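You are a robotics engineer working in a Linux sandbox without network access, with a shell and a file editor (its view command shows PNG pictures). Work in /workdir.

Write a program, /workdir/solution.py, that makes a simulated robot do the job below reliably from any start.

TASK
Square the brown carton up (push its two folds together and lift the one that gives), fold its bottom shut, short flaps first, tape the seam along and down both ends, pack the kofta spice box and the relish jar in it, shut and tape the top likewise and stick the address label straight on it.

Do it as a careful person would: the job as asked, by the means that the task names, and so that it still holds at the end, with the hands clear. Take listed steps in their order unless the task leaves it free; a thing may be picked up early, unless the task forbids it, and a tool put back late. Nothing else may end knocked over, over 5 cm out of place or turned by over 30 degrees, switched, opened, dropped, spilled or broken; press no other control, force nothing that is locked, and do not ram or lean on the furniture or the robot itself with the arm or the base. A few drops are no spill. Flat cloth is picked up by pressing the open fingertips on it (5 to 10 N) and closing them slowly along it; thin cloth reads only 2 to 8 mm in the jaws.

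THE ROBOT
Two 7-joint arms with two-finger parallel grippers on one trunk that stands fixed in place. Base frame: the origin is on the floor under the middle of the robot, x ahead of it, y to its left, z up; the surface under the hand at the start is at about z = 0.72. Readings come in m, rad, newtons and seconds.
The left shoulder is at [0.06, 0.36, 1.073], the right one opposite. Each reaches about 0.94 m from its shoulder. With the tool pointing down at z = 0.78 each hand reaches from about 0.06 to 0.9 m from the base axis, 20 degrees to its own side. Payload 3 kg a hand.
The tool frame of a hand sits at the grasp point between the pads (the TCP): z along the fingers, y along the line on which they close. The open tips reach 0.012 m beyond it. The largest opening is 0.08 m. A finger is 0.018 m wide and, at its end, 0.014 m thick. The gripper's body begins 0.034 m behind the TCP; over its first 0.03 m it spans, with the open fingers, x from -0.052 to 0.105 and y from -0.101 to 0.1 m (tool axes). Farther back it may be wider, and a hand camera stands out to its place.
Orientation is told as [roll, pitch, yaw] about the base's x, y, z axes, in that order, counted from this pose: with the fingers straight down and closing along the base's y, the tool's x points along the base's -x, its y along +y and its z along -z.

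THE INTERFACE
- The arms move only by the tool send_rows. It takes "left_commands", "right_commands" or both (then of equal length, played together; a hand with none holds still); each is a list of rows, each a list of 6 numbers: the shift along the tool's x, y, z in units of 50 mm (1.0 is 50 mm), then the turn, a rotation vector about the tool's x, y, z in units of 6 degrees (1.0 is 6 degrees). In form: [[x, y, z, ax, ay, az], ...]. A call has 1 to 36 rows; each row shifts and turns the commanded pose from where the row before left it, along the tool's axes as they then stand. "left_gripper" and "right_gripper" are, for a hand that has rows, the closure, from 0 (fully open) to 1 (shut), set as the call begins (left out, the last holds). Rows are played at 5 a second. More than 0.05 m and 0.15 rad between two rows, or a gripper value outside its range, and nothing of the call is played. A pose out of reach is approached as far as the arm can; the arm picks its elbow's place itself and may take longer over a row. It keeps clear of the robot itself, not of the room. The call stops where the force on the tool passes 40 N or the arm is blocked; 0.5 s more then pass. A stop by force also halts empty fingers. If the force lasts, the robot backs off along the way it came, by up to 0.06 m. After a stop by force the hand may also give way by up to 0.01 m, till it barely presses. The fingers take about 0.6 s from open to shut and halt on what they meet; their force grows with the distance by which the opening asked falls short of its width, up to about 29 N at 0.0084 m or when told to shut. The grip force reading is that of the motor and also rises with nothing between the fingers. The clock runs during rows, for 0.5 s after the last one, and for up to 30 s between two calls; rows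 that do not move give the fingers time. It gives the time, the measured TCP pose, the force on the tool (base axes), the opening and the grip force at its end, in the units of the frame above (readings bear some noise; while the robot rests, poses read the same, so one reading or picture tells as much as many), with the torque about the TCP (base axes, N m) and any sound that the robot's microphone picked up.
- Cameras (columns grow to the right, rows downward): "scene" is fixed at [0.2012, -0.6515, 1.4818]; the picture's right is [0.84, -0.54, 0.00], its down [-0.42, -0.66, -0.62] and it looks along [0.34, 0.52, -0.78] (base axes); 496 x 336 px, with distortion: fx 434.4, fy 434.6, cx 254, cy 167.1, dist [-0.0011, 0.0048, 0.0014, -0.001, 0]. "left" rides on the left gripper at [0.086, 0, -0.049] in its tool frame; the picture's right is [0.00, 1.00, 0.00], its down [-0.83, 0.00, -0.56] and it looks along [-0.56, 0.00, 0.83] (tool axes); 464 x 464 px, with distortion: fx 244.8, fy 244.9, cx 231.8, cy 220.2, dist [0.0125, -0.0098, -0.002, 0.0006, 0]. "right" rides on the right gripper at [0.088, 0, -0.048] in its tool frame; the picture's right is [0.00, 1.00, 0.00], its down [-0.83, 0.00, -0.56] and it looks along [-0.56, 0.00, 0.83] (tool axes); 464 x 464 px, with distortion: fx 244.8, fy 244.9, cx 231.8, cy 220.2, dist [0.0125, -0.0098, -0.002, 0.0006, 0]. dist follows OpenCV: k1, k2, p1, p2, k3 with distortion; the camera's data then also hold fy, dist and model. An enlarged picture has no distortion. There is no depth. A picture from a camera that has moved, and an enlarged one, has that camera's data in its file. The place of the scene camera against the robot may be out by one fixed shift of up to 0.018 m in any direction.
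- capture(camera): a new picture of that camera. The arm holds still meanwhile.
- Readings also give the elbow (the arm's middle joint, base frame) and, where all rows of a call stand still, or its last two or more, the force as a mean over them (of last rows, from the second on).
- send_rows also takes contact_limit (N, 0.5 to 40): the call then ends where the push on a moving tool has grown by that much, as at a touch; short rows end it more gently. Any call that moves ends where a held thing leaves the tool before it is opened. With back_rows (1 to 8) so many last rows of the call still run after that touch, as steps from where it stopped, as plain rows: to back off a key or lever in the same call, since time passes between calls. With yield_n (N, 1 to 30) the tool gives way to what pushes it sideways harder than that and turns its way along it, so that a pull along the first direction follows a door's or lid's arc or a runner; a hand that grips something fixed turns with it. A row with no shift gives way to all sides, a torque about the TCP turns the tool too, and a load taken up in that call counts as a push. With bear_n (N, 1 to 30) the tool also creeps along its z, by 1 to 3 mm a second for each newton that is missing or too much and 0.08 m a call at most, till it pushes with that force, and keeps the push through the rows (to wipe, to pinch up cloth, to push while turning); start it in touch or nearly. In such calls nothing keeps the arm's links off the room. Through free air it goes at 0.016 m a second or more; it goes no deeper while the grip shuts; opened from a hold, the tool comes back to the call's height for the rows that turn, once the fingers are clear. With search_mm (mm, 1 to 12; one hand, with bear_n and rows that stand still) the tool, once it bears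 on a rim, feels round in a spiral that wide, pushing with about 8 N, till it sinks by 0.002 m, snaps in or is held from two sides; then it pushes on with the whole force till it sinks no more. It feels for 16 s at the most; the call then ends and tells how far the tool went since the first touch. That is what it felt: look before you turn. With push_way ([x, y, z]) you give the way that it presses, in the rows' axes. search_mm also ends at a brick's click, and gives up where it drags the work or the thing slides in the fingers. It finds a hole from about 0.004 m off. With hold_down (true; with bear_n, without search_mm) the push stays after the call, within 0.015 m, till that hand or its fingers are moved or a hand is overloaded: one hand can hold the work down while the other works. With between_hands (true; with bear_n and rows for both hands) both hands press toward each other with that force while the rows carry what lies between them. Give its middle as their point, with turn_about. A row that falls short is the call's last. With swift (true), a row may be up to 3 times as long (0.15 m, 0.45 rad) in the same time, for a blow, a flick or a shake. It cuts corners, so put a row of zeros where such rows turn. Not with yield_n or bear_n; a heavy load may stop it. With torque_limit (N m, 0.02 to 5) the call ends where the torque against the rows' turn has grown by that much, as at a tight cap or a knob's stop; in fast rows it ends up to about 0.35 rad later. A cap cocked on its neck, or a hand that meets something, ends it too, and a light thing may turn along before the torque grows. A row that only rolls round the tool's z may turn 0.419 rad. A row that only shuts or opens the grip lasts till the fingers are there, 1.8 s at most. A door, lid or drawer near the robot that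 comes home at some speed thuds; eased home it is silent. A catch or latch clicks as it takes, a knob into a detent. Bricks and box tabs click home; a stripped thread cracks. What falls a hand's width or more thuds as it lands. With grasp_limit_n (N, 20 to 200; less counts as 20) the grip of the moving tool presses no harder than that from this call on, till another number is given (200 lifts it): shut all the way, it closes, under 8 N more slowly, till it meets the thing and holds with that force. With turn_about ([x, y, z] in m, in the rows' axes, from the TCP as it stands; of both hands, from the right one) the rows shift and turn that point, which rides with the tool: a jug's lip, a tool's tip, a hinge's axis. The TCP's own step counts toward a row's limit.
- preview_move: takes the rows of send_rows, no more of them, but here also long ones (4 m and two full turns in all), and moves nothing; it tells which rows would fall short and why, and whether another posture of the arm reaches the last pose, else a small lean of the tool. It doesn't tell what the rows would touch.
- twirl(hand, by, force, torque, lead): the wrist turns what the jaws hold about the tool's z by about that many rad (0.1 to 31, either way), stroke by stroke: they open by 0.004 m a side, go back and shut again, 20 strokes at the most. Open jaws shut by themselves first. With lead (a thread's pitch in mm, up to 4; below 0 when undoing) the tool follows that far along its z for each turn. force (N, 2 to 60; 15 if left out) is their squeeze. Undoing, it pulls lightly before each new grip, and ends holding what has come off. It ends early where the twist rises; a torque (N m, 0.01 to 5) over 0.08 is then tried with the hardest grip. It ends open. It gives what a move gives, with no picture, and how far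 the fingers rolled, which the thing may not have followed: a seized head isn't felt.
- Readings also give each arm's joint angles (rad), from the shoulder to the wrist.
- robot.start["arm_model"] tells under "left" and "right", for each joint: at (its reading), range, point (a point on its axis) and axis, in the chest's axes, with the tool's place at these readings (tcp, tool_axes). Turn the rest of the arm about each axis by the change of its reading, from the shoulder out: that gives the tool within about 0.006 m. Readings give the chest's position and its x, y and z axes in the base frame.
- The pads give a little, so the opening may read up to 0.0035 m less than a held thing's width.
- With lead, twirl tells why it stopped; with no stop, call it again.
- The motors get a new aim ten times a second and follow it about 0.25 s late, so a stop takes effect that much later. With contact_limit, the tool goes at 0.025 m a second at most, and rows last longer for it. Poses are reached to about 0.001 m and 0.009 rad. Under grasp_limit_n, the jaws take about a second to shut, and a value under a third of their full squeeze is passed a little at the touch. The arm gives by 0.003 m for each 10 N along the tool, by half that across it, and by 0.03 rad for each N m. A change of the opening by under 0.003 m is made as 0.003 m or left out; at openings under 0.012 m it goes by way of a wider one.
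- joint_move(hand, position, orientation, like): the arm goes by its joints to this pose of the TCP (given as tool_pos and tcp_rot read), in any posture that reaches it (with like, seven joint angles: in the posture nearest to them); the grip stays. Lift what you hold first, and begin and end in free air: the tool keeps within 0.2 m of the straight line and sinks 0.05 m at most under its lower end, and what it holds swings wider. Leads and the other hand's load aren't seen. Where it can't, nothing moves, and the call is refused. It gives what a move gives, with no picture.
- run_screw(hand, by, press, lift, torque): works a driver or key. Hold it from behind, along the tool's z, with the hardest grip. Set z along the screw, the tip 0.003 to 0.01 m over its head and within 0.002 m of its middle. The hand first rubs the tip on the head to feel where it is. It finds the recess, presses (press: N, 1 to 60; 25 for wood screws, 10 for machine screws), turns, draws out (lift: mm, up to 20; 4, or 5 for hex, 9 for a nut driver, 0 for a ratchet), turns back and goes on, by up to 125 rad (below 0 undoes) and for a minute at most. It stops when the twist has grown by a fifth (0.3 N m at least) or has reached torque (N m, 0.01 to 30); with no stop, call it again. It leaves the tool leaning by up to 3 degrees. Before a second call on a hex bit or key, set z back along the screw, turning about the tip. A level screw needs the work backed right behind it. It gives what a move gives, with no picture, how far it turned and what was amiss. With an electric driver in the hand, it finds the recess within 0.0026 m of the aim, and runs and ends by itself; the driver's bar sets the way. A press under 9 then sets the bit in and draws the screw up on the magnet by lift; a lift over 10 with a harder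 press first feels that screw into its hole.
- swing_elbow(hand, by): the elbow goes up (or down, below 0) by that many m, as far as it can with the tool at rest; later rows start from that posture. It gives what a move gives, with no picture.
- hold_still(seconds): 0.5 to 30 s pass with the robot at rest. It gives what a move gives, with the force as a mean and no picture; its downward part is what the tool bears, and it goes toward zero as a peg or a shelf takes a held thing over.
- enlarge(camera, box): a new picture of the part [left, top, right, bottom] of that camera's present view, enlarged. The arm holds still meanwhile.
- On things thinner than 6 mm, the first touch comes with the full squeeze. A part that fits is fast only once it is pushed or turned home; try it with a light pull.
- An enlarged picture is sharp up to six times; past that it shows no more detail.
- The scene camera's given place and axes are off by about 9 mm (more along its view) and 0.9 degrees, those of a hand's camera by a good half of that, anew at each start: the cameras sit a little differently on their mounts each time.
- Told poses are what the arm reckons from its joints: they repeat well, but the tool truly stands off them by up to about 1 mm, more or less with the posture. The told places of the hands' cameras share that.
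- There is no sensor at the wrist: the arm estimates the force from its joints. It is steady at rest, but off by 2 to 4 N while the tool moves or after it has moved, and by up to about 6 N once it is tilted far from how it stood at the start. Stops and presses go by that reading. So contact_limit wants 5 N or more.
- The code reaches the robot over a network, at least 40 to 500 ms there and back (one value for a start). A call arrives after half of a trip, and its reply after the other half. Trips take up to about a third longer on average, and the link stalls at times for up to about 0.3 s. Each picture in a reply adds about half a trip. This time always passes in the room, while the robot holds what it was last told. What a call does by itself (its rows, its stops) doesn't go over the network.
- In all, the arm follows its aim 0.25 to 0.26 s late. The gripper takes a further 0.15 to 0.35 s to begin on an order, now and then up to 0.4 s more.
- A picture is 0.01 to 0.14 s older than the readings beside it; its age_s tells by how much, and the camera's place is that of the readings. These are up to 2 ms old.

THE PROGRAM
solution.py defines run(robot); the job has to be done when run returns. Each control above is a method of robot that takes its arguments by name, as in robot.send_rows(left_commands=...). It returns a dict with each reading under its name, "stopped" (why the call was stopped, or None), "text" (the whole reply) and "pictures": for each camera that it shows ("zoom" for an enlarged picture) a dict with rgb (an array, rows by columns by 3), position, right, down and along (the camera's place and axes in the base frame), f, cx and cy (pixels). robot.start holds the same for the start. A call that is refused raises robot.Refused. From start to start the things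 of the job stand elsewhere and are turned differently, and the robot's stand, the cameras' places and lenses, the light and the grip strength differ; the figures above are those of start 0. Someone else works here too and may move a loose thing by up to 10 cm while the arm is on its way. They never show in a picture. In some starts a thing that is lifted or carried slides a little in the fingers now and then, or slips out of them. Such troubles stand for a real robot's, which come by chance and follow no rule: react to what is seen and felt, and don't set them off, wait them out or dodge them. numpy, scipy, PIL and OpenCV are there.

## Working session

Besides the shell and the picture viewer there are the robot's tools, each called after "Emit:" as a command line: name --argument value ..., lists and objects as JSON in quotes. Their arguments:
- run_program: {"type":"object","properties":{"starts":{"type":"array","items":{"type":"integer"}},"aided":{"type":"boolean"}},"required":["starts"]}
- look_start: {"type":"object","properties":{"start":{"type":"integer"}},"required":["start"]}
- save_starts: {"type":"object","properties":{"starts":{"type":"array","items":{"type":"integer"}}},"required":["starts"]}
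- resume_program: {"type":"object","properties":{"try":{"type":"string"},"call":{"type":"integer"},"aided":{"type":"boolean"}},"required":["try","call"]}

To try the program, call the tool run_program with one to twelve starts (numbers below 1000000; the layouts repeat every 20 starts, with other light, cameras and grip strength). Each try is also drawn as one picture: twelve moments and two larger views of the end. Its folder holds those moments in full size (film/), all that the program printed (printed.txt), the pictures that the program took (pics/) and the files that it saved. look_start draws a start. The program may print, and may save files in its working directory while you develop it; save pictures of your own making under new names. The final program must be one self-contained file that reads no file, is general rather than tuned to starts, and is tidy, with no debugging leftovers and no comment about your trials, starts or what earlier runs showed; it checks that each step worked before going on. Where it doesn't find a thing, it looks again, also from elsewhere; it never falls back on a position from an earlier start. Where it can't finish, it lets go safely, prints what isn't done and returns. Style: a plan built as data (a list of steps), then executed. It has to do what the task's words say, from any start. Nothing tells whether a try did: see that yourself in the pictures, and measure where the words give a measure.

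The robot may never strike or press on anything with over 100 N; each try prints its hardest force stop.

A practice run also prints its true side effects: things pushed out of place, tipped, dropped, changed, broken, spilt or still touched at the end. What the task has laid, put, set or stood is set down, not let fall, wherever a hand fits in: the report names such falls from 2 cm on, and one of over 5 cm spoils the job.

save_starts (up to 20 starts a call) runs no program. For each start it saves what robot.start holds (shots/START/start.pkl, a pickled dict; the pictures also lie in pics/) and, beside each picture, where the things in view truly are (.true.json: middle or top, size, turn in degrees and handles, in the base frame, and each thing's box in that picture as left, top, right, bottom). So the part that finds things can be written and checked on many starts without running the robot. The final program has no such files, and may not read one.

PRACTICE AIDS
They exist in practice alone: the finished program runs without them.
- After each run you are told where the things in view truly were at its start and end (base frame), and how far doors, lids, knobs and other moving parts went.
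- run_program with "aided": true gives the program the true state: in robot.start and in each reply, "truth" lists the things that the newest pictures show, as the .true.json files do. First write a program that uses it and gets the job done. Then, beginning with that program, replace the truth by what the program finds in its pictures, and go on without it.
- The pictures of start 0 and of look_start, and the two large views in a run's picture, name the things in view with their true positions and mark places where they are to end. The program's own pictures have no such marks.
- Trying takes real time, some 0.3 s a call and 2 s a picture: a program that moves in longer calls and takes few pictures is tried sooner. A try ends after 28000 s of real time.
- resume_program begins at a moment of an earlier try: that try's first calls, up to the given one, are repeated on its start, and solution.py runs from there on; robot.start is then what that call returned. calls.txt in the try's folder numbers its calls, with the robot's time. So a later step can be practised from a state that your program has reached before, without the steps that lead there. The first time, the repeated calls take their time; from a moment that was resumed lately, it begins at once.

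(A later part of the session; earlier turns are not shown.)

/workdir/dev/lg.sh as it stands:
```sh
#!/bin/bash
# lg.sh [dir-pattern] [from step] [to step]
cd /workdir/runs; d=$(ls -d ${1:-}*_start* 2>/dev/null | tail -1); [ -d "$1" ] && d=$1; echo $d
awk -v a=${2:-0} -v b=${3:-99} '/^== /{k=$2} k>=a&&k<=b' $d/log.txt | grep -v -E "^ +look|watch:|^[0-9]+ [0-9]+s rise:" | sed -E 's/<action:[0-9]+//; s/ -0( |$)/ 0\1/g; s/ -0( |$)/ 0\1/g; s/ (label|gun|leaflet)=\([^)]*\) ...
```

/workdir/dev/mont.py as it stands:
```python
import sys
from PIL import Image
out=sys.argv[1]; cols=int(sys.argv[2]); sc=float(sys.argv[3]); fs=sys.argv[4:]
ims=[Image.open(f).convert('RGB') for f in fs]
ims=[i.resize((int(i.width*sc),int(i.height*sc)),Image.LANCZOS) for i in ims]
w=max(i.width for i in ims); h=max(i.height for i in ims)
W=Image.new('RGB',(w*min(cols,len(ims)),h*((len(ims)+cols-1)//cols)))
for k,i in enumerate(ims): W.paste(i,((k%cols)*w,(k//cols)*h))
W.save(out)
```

Emit:
run_program --starts '[21]' --aided true

```text
start 21: the program ran to its end; ended at 477 s after 215 calls; force stops 0; side effects: spice box is still touched; kit carton left top is still touched; picture: runs/075_start21/film.png
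truly, at the start (base frame, m): brown carton middle [0.55, -0.175, 0.722], turned -90.0 degrees; kofta spice box middle [0.508, 0.16, 0.74], turned 68.0 degrees; brown carton inside top [0.505, -0.175, 0.798], turned -90.0 degrees; relish jar middle [0.414, 0.169, 0.752], turned 52.0 degrees; address label middle [0.645, 0.08, 0.795], turned -90.0 degrees; brown carton back bottom flap middle [0.461, -0.325, 0.731], turned to 0.0 degrees (shut 90.0, open 0.0); brown carton back wall middle [0.55, -0.325, 0.731], turned to 178.0 degrees (shut 90.0, open 0.0); label feeder middle [0.671, 0.08, 0.757], turned -90.0 degrees; brown carton front bottom flap middle [0.461, -0.175, 0.722], turned to 0.0 degrees (shut 90.0, open 0.0); brown carton left bottom flap middle [0.465, -0.14, 0.728], turned to 0.0 degrees (shut 90.0, open 0.0); brown carton left wall middle [0.55, -0.14, 0.728], turned to 2.0 degrees (shut 90.0, open 0.0); brown carton back top flap middle [0.639, -0.325, 0.731], turned to 0.0 degrees (shut 90.0, open 0.0); brown carton front top flap middle [0.639, -0.175, 0.722], turned to 0.0 degrees (shut 90.0, open 0.0); brown carton left top flap middle [0.635, -0.14, 0.728], turned to 0.0 degrees (shut 90.0, open 0.0); red tape gun middle [0.514, -0.606, 0.749], turned 10.0 degrees
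truly, at the end (base frame, m): brown carton middle [0.485, -0.111, 0.774], turned 24.0 degrees; kofta spice box middle [0.536, -0.202, 0.752], turned 115.0 degrees; brown carton inside top [0.517, -0.18, 0.729], turned 24.0 degrees; relish jar middle [0.426, 0.246, 0.752], turned 52.0 degrees; address label middle [0.645, 0.08, 0.795], turned -90.0 degrees; brown carton back bottom flap middle [0.539, -0.213, 0.724], turned to 90.1 degrees (shut 90.0, open 0.0); brown carton back wall middle [0.554, -0.248, 0.774], turned to 92.5 degrees (shut 90.0, open 0.0); brown carton front bottom flap middle [0.502, -0.145, 0.723], turned to 90.1 degrees (shut 90.0, open 0.0); brown carton right bottom flap middle [0.588, -0.15, 0.728], turned to 89.8 degrees (shut 90.0, open 0.0); brown carton left bottom flap middle [0.453, -0.208, 0.726], turned to 89.8 degrees (shut 90.0, open 0.0); brown carton right wall middle [0.622, -0.133, 0.776], turned to 87.5 degrees (shut 90.0, open 0.0); brown carton back top flap middle [0.565, -0.276, 0.849], turned to -51.1 degrees (shut 90.0, open 0.0); brown carton left wall middle [0.418, -0.226, 0.772], turned to 87.5 degrees (shut 90.0, open 0.0); brown carton right top flap middle [0.62, -0.134, 0.861], turned to -0.0 degrees (shut 90.0, open 0.0); brown carton left top flap middle [0.419, -0.225, 0.857], turned to 4.1 degrees (shut 90.0, open 0.0); label feeder middle [0.671, 0.08, 0.757], turned -90.0 degrees
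truly, parts that move: brown carton back bottom flap turns from 90 (shut) to 0 (open) degrees: 0 at the start, -13.5 to 90.4 on the way, 90.1 at the end; brown carton back wall turns from 90 (shut) to 0 (open) degrees: 178 at the start, 45 to 178 on the way, 92.5 at the end; brown carton front bottom flap turns from 90 (shut) to 0 (open) degrees: 0 at the start, -2 to 90.3 on the way, 90.1 at the end; brown carton left bottom flap turns from 90 (shut) to 0 (open) degrees: 0 at the start, 0 to 112.8 on the way, 89.8 at the end; brown carton left wall turns from 90 (shut) to 0 (open) degrees: 2 at the start, 2 to 135 on the way, 87.5 at the end; brown carton back top flap turns from 90 (shut) to 0 (open) degrees: 0 at the start, -100.8 to 4.5 on the way, -51.1 at the end; brown carton front top flap turns from 90 (shut) to 0 (open) degrees: 0 at the start, -98.6 to 1.5 on the way, -49.6 at the end; brown carton left top flap turns from 90 (shut) to 0 (open) degrees: 0 at the start, 0 to 4.6 on the way, 4.1 at the end
Stopped: stopped in row 1 (right hand): the arm was blocked (forearm on something outside); the commanded pose is now the measured one. Not done: pack
```

```bash
cd /workdir/runs; d=$(ls -d *_start* | tail -1); grep -E "^==|TROUBLE|STOP|cpu" $d/log.txt | sed -E 's/ (label|gun|leaflet|jar|box)=\([^)]*\)(\[[^]]*\])?//g' | cut -c1-170;  grep -E "watch:" $d/log.txt | grep -v -E "look|rise" | sed -E 's/.*\|L.* e(-?[0-9]+).*\|R.* e(-?[0-9]+).*/\1,\2/' | tr '\n' ' '
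```

```text
== 0 look over the table (call 0)
   cpu 6s  carton=(0.551,-0.175,-90)[0,1,-0] | c 550 -175 722 y-90 t0 w2 b 0 ? 0 0 t 0 ? 0 0
== 1 make room (call 18)
29 68s set_down:1137<relocate:1167 |L 430 240 774 F 0 0 -0 w51.2 e5 | =  STOP stopped in row 1 (left hand): the force on the tool changed by as much as was asked; the c
   cpu 5s  carton=(0.551,-0.175,-90)[0,1,-0] | c 550 -175 722 y-90 t0 w2 b 0 ? 0 0 t 0 ? 0 0
== 2 lay the flat carton clear (call 35)
   cpu 1s  carton=(0.494,-0.132,-90)[-0,1,-0] | c 493 -132 722 y-90 t0 w2 b 0 ? 0 0 t 0 ? 0 0
== 3 square the carton up (call 44)
   cpu 1s  carton=(0.493,-0.203,-91)[0,-0,0] | c 493 -203 722 y-91 t0 w79 b 0 0 0 0 t 0 0 0 0
== 4 stand it bottom up (call 60)
   cpu 1s  carton=(0.525,-0.116,-90)[0,3,-0] | c 449 -92 846 y-90 t90 w72 b 0 0 0 0 t 0 0 1 0
== 5 fold the bottom's short flaps (call 73)
   cpu 1s  carton=(0.525,-0.116,-88)[0,1,-0] | c 447 -115 846 y-88 t90 w87 b 59 61 -1 0 t 0 0 1 -0
== 6 turn it for taping (call 82)
   cpu 1s  carton=(0.519,-0.176,25)[1,-1,0] | c 489 -104 846 y-155 t90 w87 b 59 61 0 0 t 0 0 1 0
== 7 fold the bottom's long flaps (call 95)
   cpu 1s  carton=(0.525,-0.176,24)[-0,1,-1] | c 496 -106 846 y-155 t90 w88 b 88 89 43 53 t 0 0 0 2
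== 8 tape the bottom (call 112)
150 346s set_down:1137<tape_seam:1405 |R 487 -629 745 F -1 1 -2 w22.1 e-6 | =  STOP stopped in row 1 (right hand): the force on the tool changed by as much as was asked; 
   cpu 1s  carton=(0.526,-0.178,25)[-0,-1,0] | c 496 -106 846 y-155 t90 w87 t 0 0 0 2
== 9 turn it upright (call 156)
   cpu 0s  carton=(0.519,-0.178,25)[-1,-1,-0] | c 484 -108 772 y25 t90 w88 t 0 0 0 1
== 10 spread the top open (call 172)
   cpu 0s  carton=(0.520,-0.179,24)[-1,-0,0] | c 486 -110 772 y24 t90 w88 t 0 0 -50 -51
== 11 pack the spice box (call 181)
193 436s set_down:1137<relocate:1167 |L 500 147 755 F -1 -0 -1 w44.2 e-19 j3:0.02 | =  STOP stopped in row 1 (left hand): the force on the tool changed by as much as was 
213 476s set_down:1137<pack:1475 |R 536 -208 762 F -0 -1 -3 w44.2 e6 | c 486 -110 772 y24 t90 w88 t 2 0 -50 -51  STOP stopped in row 1 (right hand): the arm was blocked (
!! TROUBLE Trouble('stopped in row 1 (right hand): the arm was blocked (forearm on something outside); the commanded pose is now the measured one') 669
214 477s set_down:1137<let_go:1565 |R 538 -204 763 F 0 -2 -2 w44.2 e6 | c 485 -111 774 y24 t90 w88 t 5 0 -50 -51  STOP stopped in row 1 (right hand): the arm was blocked 
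   cpu 2s  carton=(0.520,-0.179,24)[1,0,0] | c 485 -111 774 y24 t90 w88 t 5 0 -50 -51
-4,5 -18,2 -23,1 14,3 -24,2 -28,1 2,2 -11,3 
```

```bash
cd /workdir/dev; ./lg.sh "" 11 11; cat e44.py; cat ../runs/065*/printed.txt | cut -c1-200 | head -20; python mont.py /tmp/m.png 2 1 $(ls ../runs/075_start21/film/* | tail -2)
```

```text
075_start21
== 11 pack the spice box (call 181)
182 410s pack:1462 |R 452 -520 1080 F 1 2 -2 w80.0 e7 | = 
183 416s take:1113<relocate:1152 |L 514 174 896 F -1 2 -2 w63.0 e4 | = 
   fit confirm:986<take:1115 [ 0.5081  0.1581 68.2642] 0.81
185 418s take:1117<relocate:1152 |L 515 174 816 F -1 2 -2 w63.0 e11 | = 
   fit confirm:986<take:1115 [ 0.5074  0.1586 67.9355] 0.51
187 421s take:1117<relocate:1152 |L 515 174 755 F -2 0 -3 w63.0 e14 | = 
188 424s take:1120<relocate:1152 |L 515 174 756 F -2 0 -4 w44.2 e14 | =  inhand -11 0 19 t0
189 425s take:1126<relocate:1152 |L 515 174 786 F -4 1 -3 w44.2 e13 | = 
191 432s relocate:1166<pack:1463 |L 499 148 978 F -1 -2 -1 w44.2 e-18 | = 
192 434s set_down:1136<relocate:1167 |L 500 146 775 F -1 1 -2 w44.2 e-14 j3:0.01 | = 
193 436s set_down:1137<relocate:1167 |L 500 147 755 F -1 0 -1 w44.2 e-19 j3:0.02 | =  STOP stopped in row 1 (left hand): the force on the tool changed by as much as was asked; the c
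194 438s set_down:1138<relocate:1167 |L 500 146 755 F -1 -1 -2 w63.4 e-19 j3:0.02 | = 
195 440s relocate:1168<pack:1463 |L 500 151 897 F -1 0 -1 w63.4 e-21 | = 
198 446s pack:1464 |L 299 680 1100 F 0 0 -2 w63.4 e-2 | = 
199 452s take:1113<pack:1465 |R 521 146 891 F 0 0 0 w63.0 e13 | = 
   fit confirm:986<take:1115 [ 0.516   0.1471 -0.3556] 0.42
201 454s take:1117<pack:1465 |R 519 147 811 F 2 0 -2 w63.0 e15 | = 
   fit confirm:986<take:1115 [ 0.5162  0.1468 -0.4266] 0.55
203 458s take:1117<pack:1465 |R 519 146 750 F -1 0 1 w63.0 e15 | = 
204 460s take:1120<pack:1465 |R 519 146 751 F -1 0 0 w44.2 e15 | =  inhand -9 0 7 t0
205 462s take:1126<pack:1465 |R 520 146 781 F -2 0 -4 w44.2 e15 | = 
209 469s pack:1472 |R 530 -203 999 F 0 -1 -3 w44.2 e1 | = 
211 473s pack:1474 |R 533 -211 806 F 0 0 -1 w44.2 e6 | = 
212 474s set_down:1136<pack:1475 |R 533 -212 777 F 0 1 0 w44.2 e6 | = 
213 476s set_down:1137<pack:1475 |R 536 -208 762 F 0 -1 -3 w44.2 e6 | c 486 -110 772 y24 t90 w88 t 2 0 -50 -51  STOP stopped in row 1 (right hand): the arm was blocked (forearm on something outside); the com
!! TROUBLE Trouble('stopped in row 1 (right hand): the arm was blocked (forearm on something outside); the commanded pose is now the measured one') 669
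214 477s set_down:1137<let_go:1565 |R 538 -204 763 F 0 -2 -2 w44.2 e6 | c 485 -111 774 y24 t90 w88 t 5 0 -50 -51  STOP stopped in row 1 (right hand): the arm was blocked (forearm on something outside); the com
   cpu 2s  carton=(0.520,-0.179,24)[1,0,0] jar=(0.429,0.242,0)[3,-4] box=(0.516,0.147,-0)[-22,349,65] | c 485 -111 774 y24 t90 w88 t 5 0 -50 -51
def run(robot):
    b=Bot(robot); b.shot('scene'); b.shot('left'); b.shot('right')
    C,A,N=cpose(b,25)
    shift(b,V(0.414,0.169,0.775),down(-90),V(0.44,0.29,0.775),down(-90))
    shift(b,V(0.508,0.16,0.755),down(-112),V(0.47,0.11,0.755),down(-180))
    fly(b,'left',(V(0.3,0.68,1.1),down(0)))
    for name,h,o,z,lat,g,op in (('kofta spice box','right',-N,0.753,0.03,34,0.1),('relish jar','right',N,0.772,0.0425,37,0.0)):
        t=b.truth[name]; c=V(*t['centre']); c[2]=z; box='box' in name
        x=rot(Z,t['yaw'])@X if box else V(0.8,0.6,0)
        x=unit(x*np.sign(x@X)); R=lean_hand(x,-g); off=0.005 if box else 0
        c=c+x*off
        fly(b,h,(c+Z*0.25,R),[(c+Z*0.06,R)],grip=op); b.shot(h,'p'+name[0]); b.go(h,(c,R),step=0.015,pad=1); print(mg(b))
        b.go(h,(c,R),grip=1,pad=3,grasp_limit_n=25); print(name,b.last[h+'_width'],b.last[h+'_finger_force'],b.force(h))
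        b.go(h,(c+Z*0.2,R),step=0.03,pad=2); b.shot(h,'q'+name[0]); print('held',b.force(h),b.truth[name]['centre'],mg(b))
        R=lean_hand(o,-g); p=V(C[0],C[1],z+0.0075)+o*(lat+off)
        fly(b,h,(p+Z*0.2-o*0.006,R),[(p+Z*0.06-o*0.006,R)],pad=1); b.shot(h,'r'+name[0]); print('over',an(b),mg(b))
        b.go(h,[(p+Z*0.004-o*0.006,R),(p+Z*0.003,R),(p,R)],step=0.01,pad=2); print('in',an(b),mg(b))
        b.go(h,(p,R),grip=0.2 if box else 0.1,pad=2); b.go(h,(p+Z*0.22,R),step=0.03); b.shot(h,'t'+name[0]); print('out',an(b),b.truth[name]['centre'],cpose(b,25)[0])
  stopped left stopped in row 3 (left hand): the force on the tool passed its limit at 40 N (the readings are from after the 
 l:0.57j4 r:0.98j2
kofta spice box 0.0442 23.0 [ 0.9 -0.4  1.5]
held [-0.6  0.2 -1.5] [0.472, 0.109, 0.94]  l:0.57j4 r:0.95j4
over 554 -250 773 y-156 t90 w88 b 90 90 90 90 t 0 0 -51 -50 FL -0 1 -2 FR -1 -2 -2  l:0.57j4 r:0.73j4
in 554 -250 773 y-156 t90 w88 b 90 90 90 90 t 0 0 -51 -50 FL -0 1 -1 FR 0 1 -2  l:0.57j4 r:0.79j4
out 554 -250 772 y-156 t90 w88 b 90 90 90 90 t 0 0 -51 -50 FL -0 1 -2 FR 1 -0 -1 [0.532, -0.209, 0.744] [ 0.5198 -0.1812  0.772 ]
 l:0.57j4 r:0.76j2
relish jar 0.0515 23.1 [ 0.7  0.1 -0.5]
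held [-0.5 -0.1 -4.2] [0.441, 0.289, 0.952]  l:0.57j4 r:1.07j6
over 554 -250 772 y-156 t90 w88 b 90 90 90 90 t 0 0 -51 -50 FL 0 -1 -2 FR -1 1 -2  l:0.57j4 r:0.74j4
in 554 -251 772 y-156 t90 w88 b 90 90 90 90 t 0 0 -50 -50 FL -0 -1 -2 FR -0 1 -2  l:0.57j4 r:0.79j4
out 554 -250 773 y-156 t90 w88 b 90 90 90 90 t 0 0 -50 -50 FL -1 -1 -2 FR -1 1 -2 [0.502, -0.144, 0.755] [ 0.5198 -0.1812  0.773 ]
```

View /tmp/m.png

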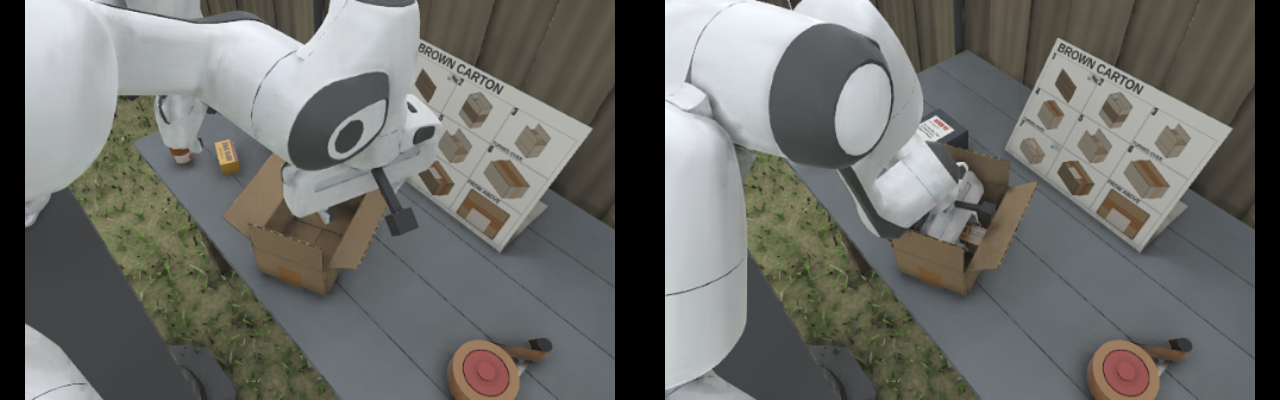

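```bash
cd /workdir; wc -l dev/src/*
```

```text
  181 dev/src/a_geom.py
  232 dev/src/c_view.py
  180 dev/src/d_things.py
  104 dev/src/e_arms.py
  217 dev/src/f_poses.py
  131 dev/src/h_scene.py
  131 dev/src/j_room.py
  129 dev/src/k_erect.py
  143 dev/src/m_close.py
   68 dev/src/p_pack.py
   67 dev/src/y_plan.py
 1583 total
```

```bash
cd /workdir/dev/src; cat a_geom.py c_view.py
```

```text
"""Erect a flat carton, tape its bottom, pack it, tape its top and label it, with two arms.

The hand cameras find everything; the job is the list PLAN at the end of this file.
Lengths are in metres, angles in degrees, all in the base frame.
"""
from functools import lru_cache
from itertools import product
from typing import Callable, NamedTuple

import cv2
import numpy as np
from scipy.ndimage import gaussian_filter1d, map_coordinates
from scipy.optimize import least_squares
from scipy.spatial.transform import Rotation

# ---------------------------------------------------------------- dimensions

TABLE = 0.72
LENGTH, WIDTH, HEIGHT, FLAP, CARD = 0.22, 0.15, 0.101, 0.076, 0.0035   # carton, inside
SIDE, END = WIDTH / 2 + CARD, LENGTH / 2 + CARD          # outer faces, from the middle
SIDE_HINGE, END_HINGE = SIDE - CARD / 2, END - CARD / 2
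SHORT_DROP = 0.004                                       # short flaps hinge lower than long ones
RIM_INVERTED = TABLE + FLAP + HEIGHT                     # upper hinges when it stands on its flaps
RIM_UPRIGHT = TABLE + HEIGHT + 0.0015
FLOOR = 0.0045                                           # the long flaps, between the short ones
JAR_RADIUS, JAR_HEIGHT = 0.026, 0.064
BOX_SIZE = np.array([0.085, 0.045, 0.040])
THICKNESS = {"jar": 2 * JAR_RADIUS, "box": BOX_SIZE[1], "gun": 0.0225}     # between the jaws
OPENING = {"jar": 0.072, "box": 0.063, "gun": 0.056, "carton": 0.032}
LABEL_LENGTH, LABEL_WIDTH, LABEL_Z = 0.114, 0.076, TABLE + 0.075
LABEL_ACROSS = 0.034                                     # its place on the lid, as on the leaflet
TIP = 0.012                                              # fingertips beyond the TCP
SHOULDER = {"left": np.array([0.06, 0.36, 1.073]), "right": np.array([0.06, -0.36, 1.073])}
HANDS = ("left", "right")


class Trouble(Exception):
    """Something did not go as planned."""


# ---------------------------------------------------------------- geometry

X, Y, Z = np.eye(3)
FINGERS_DOWN = np.diag([-1.0, 1.0, -1.0])


def vec(*values):
    return np.array(values, float)


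def unit(v):
    return v / np.linalg.norm(v)


def sin(angle):
    return np.sin(np.radians(angle))


def cos(angle):
    return np.cos(np.radians(angle))


def turn(axis, angle):
    return Rotation.from_rotvec(unit(axis) * np.radians(angle)).as_matrix()


def heading(yaw):
    return vec(cos(yaw), sin(yaw), 0)


def yaw_of(way):
    return np.degrees(np.arctan2(way[1], way[0]))


def wrap(angle, period=360):
    return (angle + period / 2) % period - period / 2


class Pose(NamedTuple):
    """Place and axes of a tool."""
    p: np.ndarray
    R: np.ndarray

    def moved(self, shift):
        return Pose(self.p + shift, self.R)

    def raised(self, rise):
        return self.moved(Z * rise)

    def at_height(self, z):
        return self.raised(z - self.p[2])


class Place(NamedTuple):
    """Where a thing stands on the table; `along` is its long axis."""
    x: float
    y: float
    yaw: float = 0.0

    @property
    def along(self):
        return heading(self.yaw)

    @property
    def across(self):
        return heading(self.yaw + 90)

    @property
    def axes(self):
        return np.column_stack([self.along, self.across, Z])

    def at(self, along=0.0, across=0.0, z=TABLE):
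        return vec(self.x, self.y, z) + self.along * along + self.across * across

    def shifted(self, along, across=0.0, yaw=0.0):
        return Place(*self.at(along, across)[:2], self.yaw + yaw)

    def distance(self, other):
        return np.hypot(self.x - other.x, self.y - other.y)


def hand_axes(camera_way, lean_way=None, lean=0.0):
    """Tool axes: fingers down and the camera towards camera_way, then leaned towards lean_way."""
    upright = np.column_stack([camera_way, np.cross(-Z, camera_way), -Z])
    return turn(np.cross(Z, camera_way if lean_way is None else lean_way), lean) @ upright


def tip_at(point, R):
    """The pose that has the middle of the fingertips' end face at the point."""
    return Pose(point - R[:, 2] * TIP, R)


def touching(point, normal, R):
    """The pose in which the leading edge of the shut fingertips touches a surface at the point."""
    lead = np.clip(8 * (R.T @ -normal)[:2], -1, 1) * (0.009, 0.014)
    return Pose(point - R @ vec(*lead, TIP), R)


def flap_ways(out, angle):
    """Direction from the hinge to the edge, and the outer normal, of a flap folded in by the angle."""
    return Z * cos(angle) - out * sin(angle), out * cos(angle) + Z * sin(angle)


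class Block(NamedTuple):
    """A box in space."""
    centre: np.ndarray
    axes: np.ndarray
    half: np.ndarray

    @classmethod
    def spanning(cls, origin, axes, *ranges):
        low, high = np.array(ranges, float).T
        return cls(origin + axes @ (low + high) / 2, axes, (high - low) / 2)

    @classmethod
    def standing(cls, place, *ranges):
        return cls.spanning(place.at(), place.axes, *ranges)

    def distance(self, points):
        beyond = np.abs((points - self.centre) @ self.axes) - self.half
        return np.linalg.norm(np.maximum(beyond, 0), axis=-1) + np.minimum(beyond.max(-1), 0)

    def points(self, spacing=0.016):
        lines = [np.linspace(-h, h, int(np.ceil(2 * h / spacing)) + 1) for h in self.half]
        grid = np.stack(np.meshgrid(*lines), -1).reshape(-1, 3)
        return self.centre + grid[np.isclose(np.abs(grid), self.half).any(1)] @ self.axes.T

    def faces(self):
        u, v, w = (self.axes * self.half).T
        return [quad(self.centre + s * c - a - b, 2 * a, 2 * b)
                for a, b, c in ((u, v, w), (v, w, u), (w, u, v)) for s in (-1, 1)]


def quad(corner, one, other):
    return np.array([corner, corner + one, corner + one + other, corner + other])


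def disc(centre, radius, corners=20):
    angles = np.arange(corners) * 360 / corners
    return centre + radius * np.column_stack([cos(angles), sin(angles), 0 * angles])


# ---------------------------------------------------------------- pictures

class View:
    """An undistorted hand-camera picture, with colours relative to the table's grey."""

    def __init__(self, picture, mount, grey=None):
        self.focal = vec(picture["f"], picture.get("fy", picture["f"]))
        self.middle = vec(picture["cx"], picture["cy"])
        lens = np.array([[self.focal[0], 0, self.middle[0]], [0, self.focal[1], self.middle[1]], [0, 0, 1]])
        rgb = cv2.undistort(np.ascontiguousarray(picture["rgb"]), lens, np.asarray(picture.get("dist", np.zeros(5))))
        self.size = vec(*rgb.shape[1::-1])
        self.told_place = np.asarray(picture["position"], float)
        self.told_axes = np.column_stack([picture["right"], picture["down"], picture["along"]])
        self.mount = mount
        self.grey = self.commonest_grey(rgb) if grey is None else grey
        self.rgb = rgb.astype(np.float32) / self.grey.astype(np.float32)
        r, g, b = np.moveaxis(cv2.GaussianBlur(self.rgb, (0, 0), 0.9) + 0.02, -1, 0)
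        self.redness, self.yellowness, self.light = np.log(r / g), np.log(g / b), (r + g + b) / 3
        self.free = np.ones(r.shape, bool)          # not hidden by the hand or anything in it

    @staticmethod
    def commonest_grey(rgb):
        pixels = cv2.blur(rgb, (5, 5))[:290:3, ::3].reshape(-1, 3).astype(float) + 1
        pixels = pixels[(np.ptp(pixels, axis=1) < 0.26 * pixels.max(1)) & (pixels[:, 0] < 1.1 * pixels[:, 2])]
        grey = np.median(pixels, axis=0)
        return np.median(pixels[np.abs(pixels / grey - 1).max(1) < 0.25], axis=0)

    def camera(self, mount=None):
        mount = self.mount if mount is None else mount
        return self.told_place + self.told_axes @ mount[:3], self.told_axes @ Rotation.from_rotvec(mount[3:]).as_matrix()

    def project(self, points, mount=None):
        place, axes = self.camera(mount)
        local = (points - place) @ axes
        return self.middle + self.focal * local[..., :2] / np.maximum(local[..., 2:], 0.01)

    def silhouette(self, faces, grow=0):
        mask = np.zeros(self.light.shape, np.uint8)
        for face in faces:
            if ((face - self.told_place) @ self.told_axes[:, 2]).min() > 0.015:
                cv2.fillConvexPoly(mask, np.rint(self.project(face) * 16).astype(np.int32), 1, shift=4)
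        if grow:
            mask = (cv2.dilate if grow > 0 else cv2.erode)(mask, np.ones((2 * abs(grow) + 1,) * 2, np.uint8))
        return mask > 0

    def hide(self, blocks):
        self.free &= ~self.silhouette([face for block in blocks for face in block.faces()], 3)

    def sample(self, image, points):
        """The image's values at points in space; NaN where the view doesn't show them."""
        pixels = np.clip(self.project(points), -9, 9999).astype(np.float32)
        shown = np.where(self.free, image, np.nan).astype(np.float32)
        return cv2.remap(shown, pixels[..., 0], pixels[..., 1], cv2.INTER_LINEAR, borderValue=np.nan)

    def share(self, mask, faces):
        """The part of the faces' picture that the mask covers."""
        region = self.silhouette(faces) & self.free
        return mask[region].mean() if region.sum() > 12 else np.nan

    @property
    def neutral(self):
        return (np.abs(self.redness) < 0.08) & (np.abs(self.yellowness) < 0.11)

    @property
    def table(self):
        return self.neutral & (self.light > 0.6) & (self.light < 1.3)

    @property
    def card(self):
        return (self.redness > 0.11) & (self.redness < 0.31) & (self.yellowness > 0.14) & (self.yellowness < 0.46)

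    @property
    def brown(self):
        return (self.redness > 0.1) & (self.redness < 0.65) & (self.yellowness > 0.12)

    @property
    def yellow(self):
        glare = (self.light > 1.4) & (self.yellowness > 0.33)
        return (self.redness > -0.05) & (self.redness < 0.55) & ((self.yellowness > 0.56) & (self.light > 0.75) | glare)

    @property
    def red(self):
        return (self.redness > 0.42) & (self.yellowness < 0.45 * self.redness)

    @property
    def white(self):
        return (self.light > 1.5) & (np.abs(self.redness) < 0.15) & (np.abs(self.yellowness) < 0.2)

    @property
    def pale(self):
        return (self.light > 1.22) & (np.abs(self.redness) < 0.13) & (np.abs(self.yellowness) < 0.22)

    @property
    def warm(self):
        return (self.redness > 0.09) & (self.redness + self.yellowness > 0.18)

    @property
    def warmth(self):
        return self.rgb[..., 0] - self.rgb[..., 2]


class Outline(NamedTuple):
    """How a thing stands out: its faces from its parameters, and (signal, inside, outside) from a view."""
    faces: Callable
    contrast: Callable


class EdgeMatch:
    """Points on an outline's silhouette, each paired with the nearest fitting edge in one view."""

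    def __init__(self, view, outline, values, reach):
        self.view, self.outline = view, outline
        faces = outline.faces(values)
        covered = view.silhouette(faces)
        ends, parts, normals, first = [], [], [], 0
        for face in faces:
            corners = view.project(face)
            for k, corner in enumerate(corners):
                step = corners[(k + 1) % len(face)] - corner
                length = np.linalg.norm(step)
                if 1.5 < length < 1500:
                    normal = vec(step[1], -step[0]) / length
                    normal *= np.sign(normal @ (corner - corners.mean(0)))
                    count = max(1, int(length / 5))
                    parts += list((np.arange(count) + 0.5) / count)
                    ends += [(first + k, first + (k + 1) % len(face))] * count
                    normals += [normal] * count
            first += len(face)
        self.ends, self.parts = np.array(ends, int).reshape(-1, 2), np.array(parts)[:, None]
        self.normals = np.array(normals).reshape(-1, 2)
        self.targets = view.project(self.points(faces))
        self.keep((self.targets > 4).all(1) & (self.targets < view.size - 5).all(1))
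        self.keep(~self.look(covered, vec(1.8))[:, 0] & ~self.look(covered, vec(4))[:, 0]
                  & self.look(view.free, vec(-3, 3)).all(1))
        self.expected = len(self.parts)

        signal, inside, outside = outline.contrast(view)
        steps = np.arange(-reach - 1, reach + 1.1, 0.5)
        fall = -gaussian_filter1d(self.look(signal, steps), 1.6, axis=1, order=1, mode="nearest")
        fits = self.look(inside & view.free, steps - 2.5) & self.look(outside & view.free, steps + 2.5)
        fits &= (fall > np.roll(fall, 1, 1)) & (fall >= np.roll(fall, -1, 1)) & (np.abs(steps) <= reach) & (fall > 0.008)
        best = np.clip(np.argmax(fits * fall / (1 + np.abs(steps) / reach), axis=1), 1, len(steps) - 2)
        before, peak, after = (fall[np.arange(len(best)), best + k] for k in (-1, 0, 1))
        offsets = steps[best] + 0.25 * (after - before) / np.maximum(2 * peak - before - after, 1e-9)
        self.targets = self.targets + self.normals * offsets[:, None]
        self.keep(fits.any(1))

    def keep(self, chosen):
        self.ends, self.parts, self.normals, self.targets = (
            a[chosen] for a in (self.ends, self.parts, self.normals, self.targets))

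    def look(self, image, steps):
        pixels = self.targets[:, None] + self.normals[:, None] * steps[None, :, None]
        return map_coordinates(image, [pixels[..., 1], pixels[..., 0]], order=int(image.dtype != bool), mode="nearest")

    def points(self, faces):
        corners = np.concatenate(faces)
        return corners[self.ends[:, 0]] * (1 - self.parts) + corners[self.ends[:, 1]] * self.parts

    def misses(self, faces, mount=None):
        return ((self.view.project(self.points(faces), mount) - self.targets) * self.normals).sum(1)


def fit_outline(views, outline, guess, spread, reaches=(12, 7, 4, 2.5, 2.5)):
    """Parameters that lay the outline on the views' edges, and the part of it that found its edge."""
    guess, spread = np.asarray(guess, float), np.asarray(spread, float)
    steps = np.zeros(len(guess))
    for reach in reaches:
        matches = [EdgeMatch(view, outline, guess + steps * spread, reach) for view in views]

        def misses(s):
            faces = outline.faces(guess + s * spread)
            return np.concatenate([match.misses(faces) for match in matches] + [s])
        result = least_squares(misses, steps, loss="cauchy", f_scale=reach / 4, max_nfev=8)
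        steps = result.x
    found = (np.abs(result.fun[:-len(steps)]) < 1.2).sum()
    return guess + steps * spread, found / max(20, sum(match.expected for match in matches))


def fit_mount(views, things):
    """The camera's offset on its mount (shift, turn) that makes its views of the things agree."""
    spread = np.concatenate([vec(0.005, 0.005, 0.005, 0.008, 0.008, 0.008)] + [vec(0.05, 0.05, 20)] * len(things))
    guess = np.concatenate([views[0].mount] + [place for _, place in things])
    steps = np.zeros(len(guess))
    for reach in (12, 8, 5, 3, 2.5):
        values = guess + steps * spread
        for view in views:
            view.mount = values[:6]
        matches = [[EdgeMatch(view, outline, place, reach) for view in views]
                   for (outline, _), place in zip(things, values[6:].reshape(-1, 3))]

        def misses(s):
            trial = guess + s * spread
            shapes = [outline.faces(place) for (outline, _), place in zip(things, trial[6:].reshape(-1, 3))]
            return np.concatenate([m.misses(faces, trial[:6]) for row, faces in zip(matches, shapes) for m in row] + [s])
        steps = least_squares(misses, steps, loss="cauchy", f_scale=reach / 4, max_nfev=8).x
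    for view in views:
        view.mount = (guess + steps * spread)[:6]
    return views[0].mount


class Chart:
    """A grid over a level area, to lay views on."""

    def __init__(self, xs, ys, cell):
        self.cell = cell
        self.grid = np.stack(np.meshgrid(np.arange(*xs, cell), np.arange(*ys, cell), [0.0], indexing="ij"), -1)[:, :, 0]

    def mean(self, views, colour, z):
        """How much of the colour the views show on the level z; NaN where none shows it."""
        layers = np.array([view.sample(colour(view), self.grid + Z * z) for view in views])
        count = np.isfinite(layers).sum(0)
        return np.where(count > 0, np.nansum(layers, 0) / np.maximum(count, 1), np.nan)

    def best_place(self, chart, faces, yaws, rim=0.008):
        """The place where the flat shape is best filled and least surrounded by the charted colour."""
        half = int((max(np.abs(face[:, :2]).max() for face in faces(Place(0, 0))) * 1.5 + rim) / self.cell)
        chart = np.nan_to_num(chart.astype(np.float32), nan=0.25)
        best = (-np.inf, None)
        for yaw in yaws:
            shape = np.zeros((2 * half + 1,) * 2, np.uint8)
            for face in faces(Place(0, 0, yaw)):
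                cv2.fillConvexPoly(shape, np.rint((face[:, 1::-1] / self.cell + half) * 16).astype(np.int32), 1, shift=4)
            ring = cv2.dilate(shape, np.ones((3, 3), np.uint8), iterations=int(np.ceil(rim / self.cell))) - shape
            score = cv2.filter2D(chart, -1, (shape / shape.sum() - 0.7 * ring / ring.sum()).astype(np.float32),
                                 borderType=cv2.BORDER_REPLICATE)
            top = np.unravel_index(score.argmax(), score.shape)
            if score[top] > best[0]:
                best = (score[top], Place(*self.grid[top][:2], yaw))
        return best[1], best[0]
```

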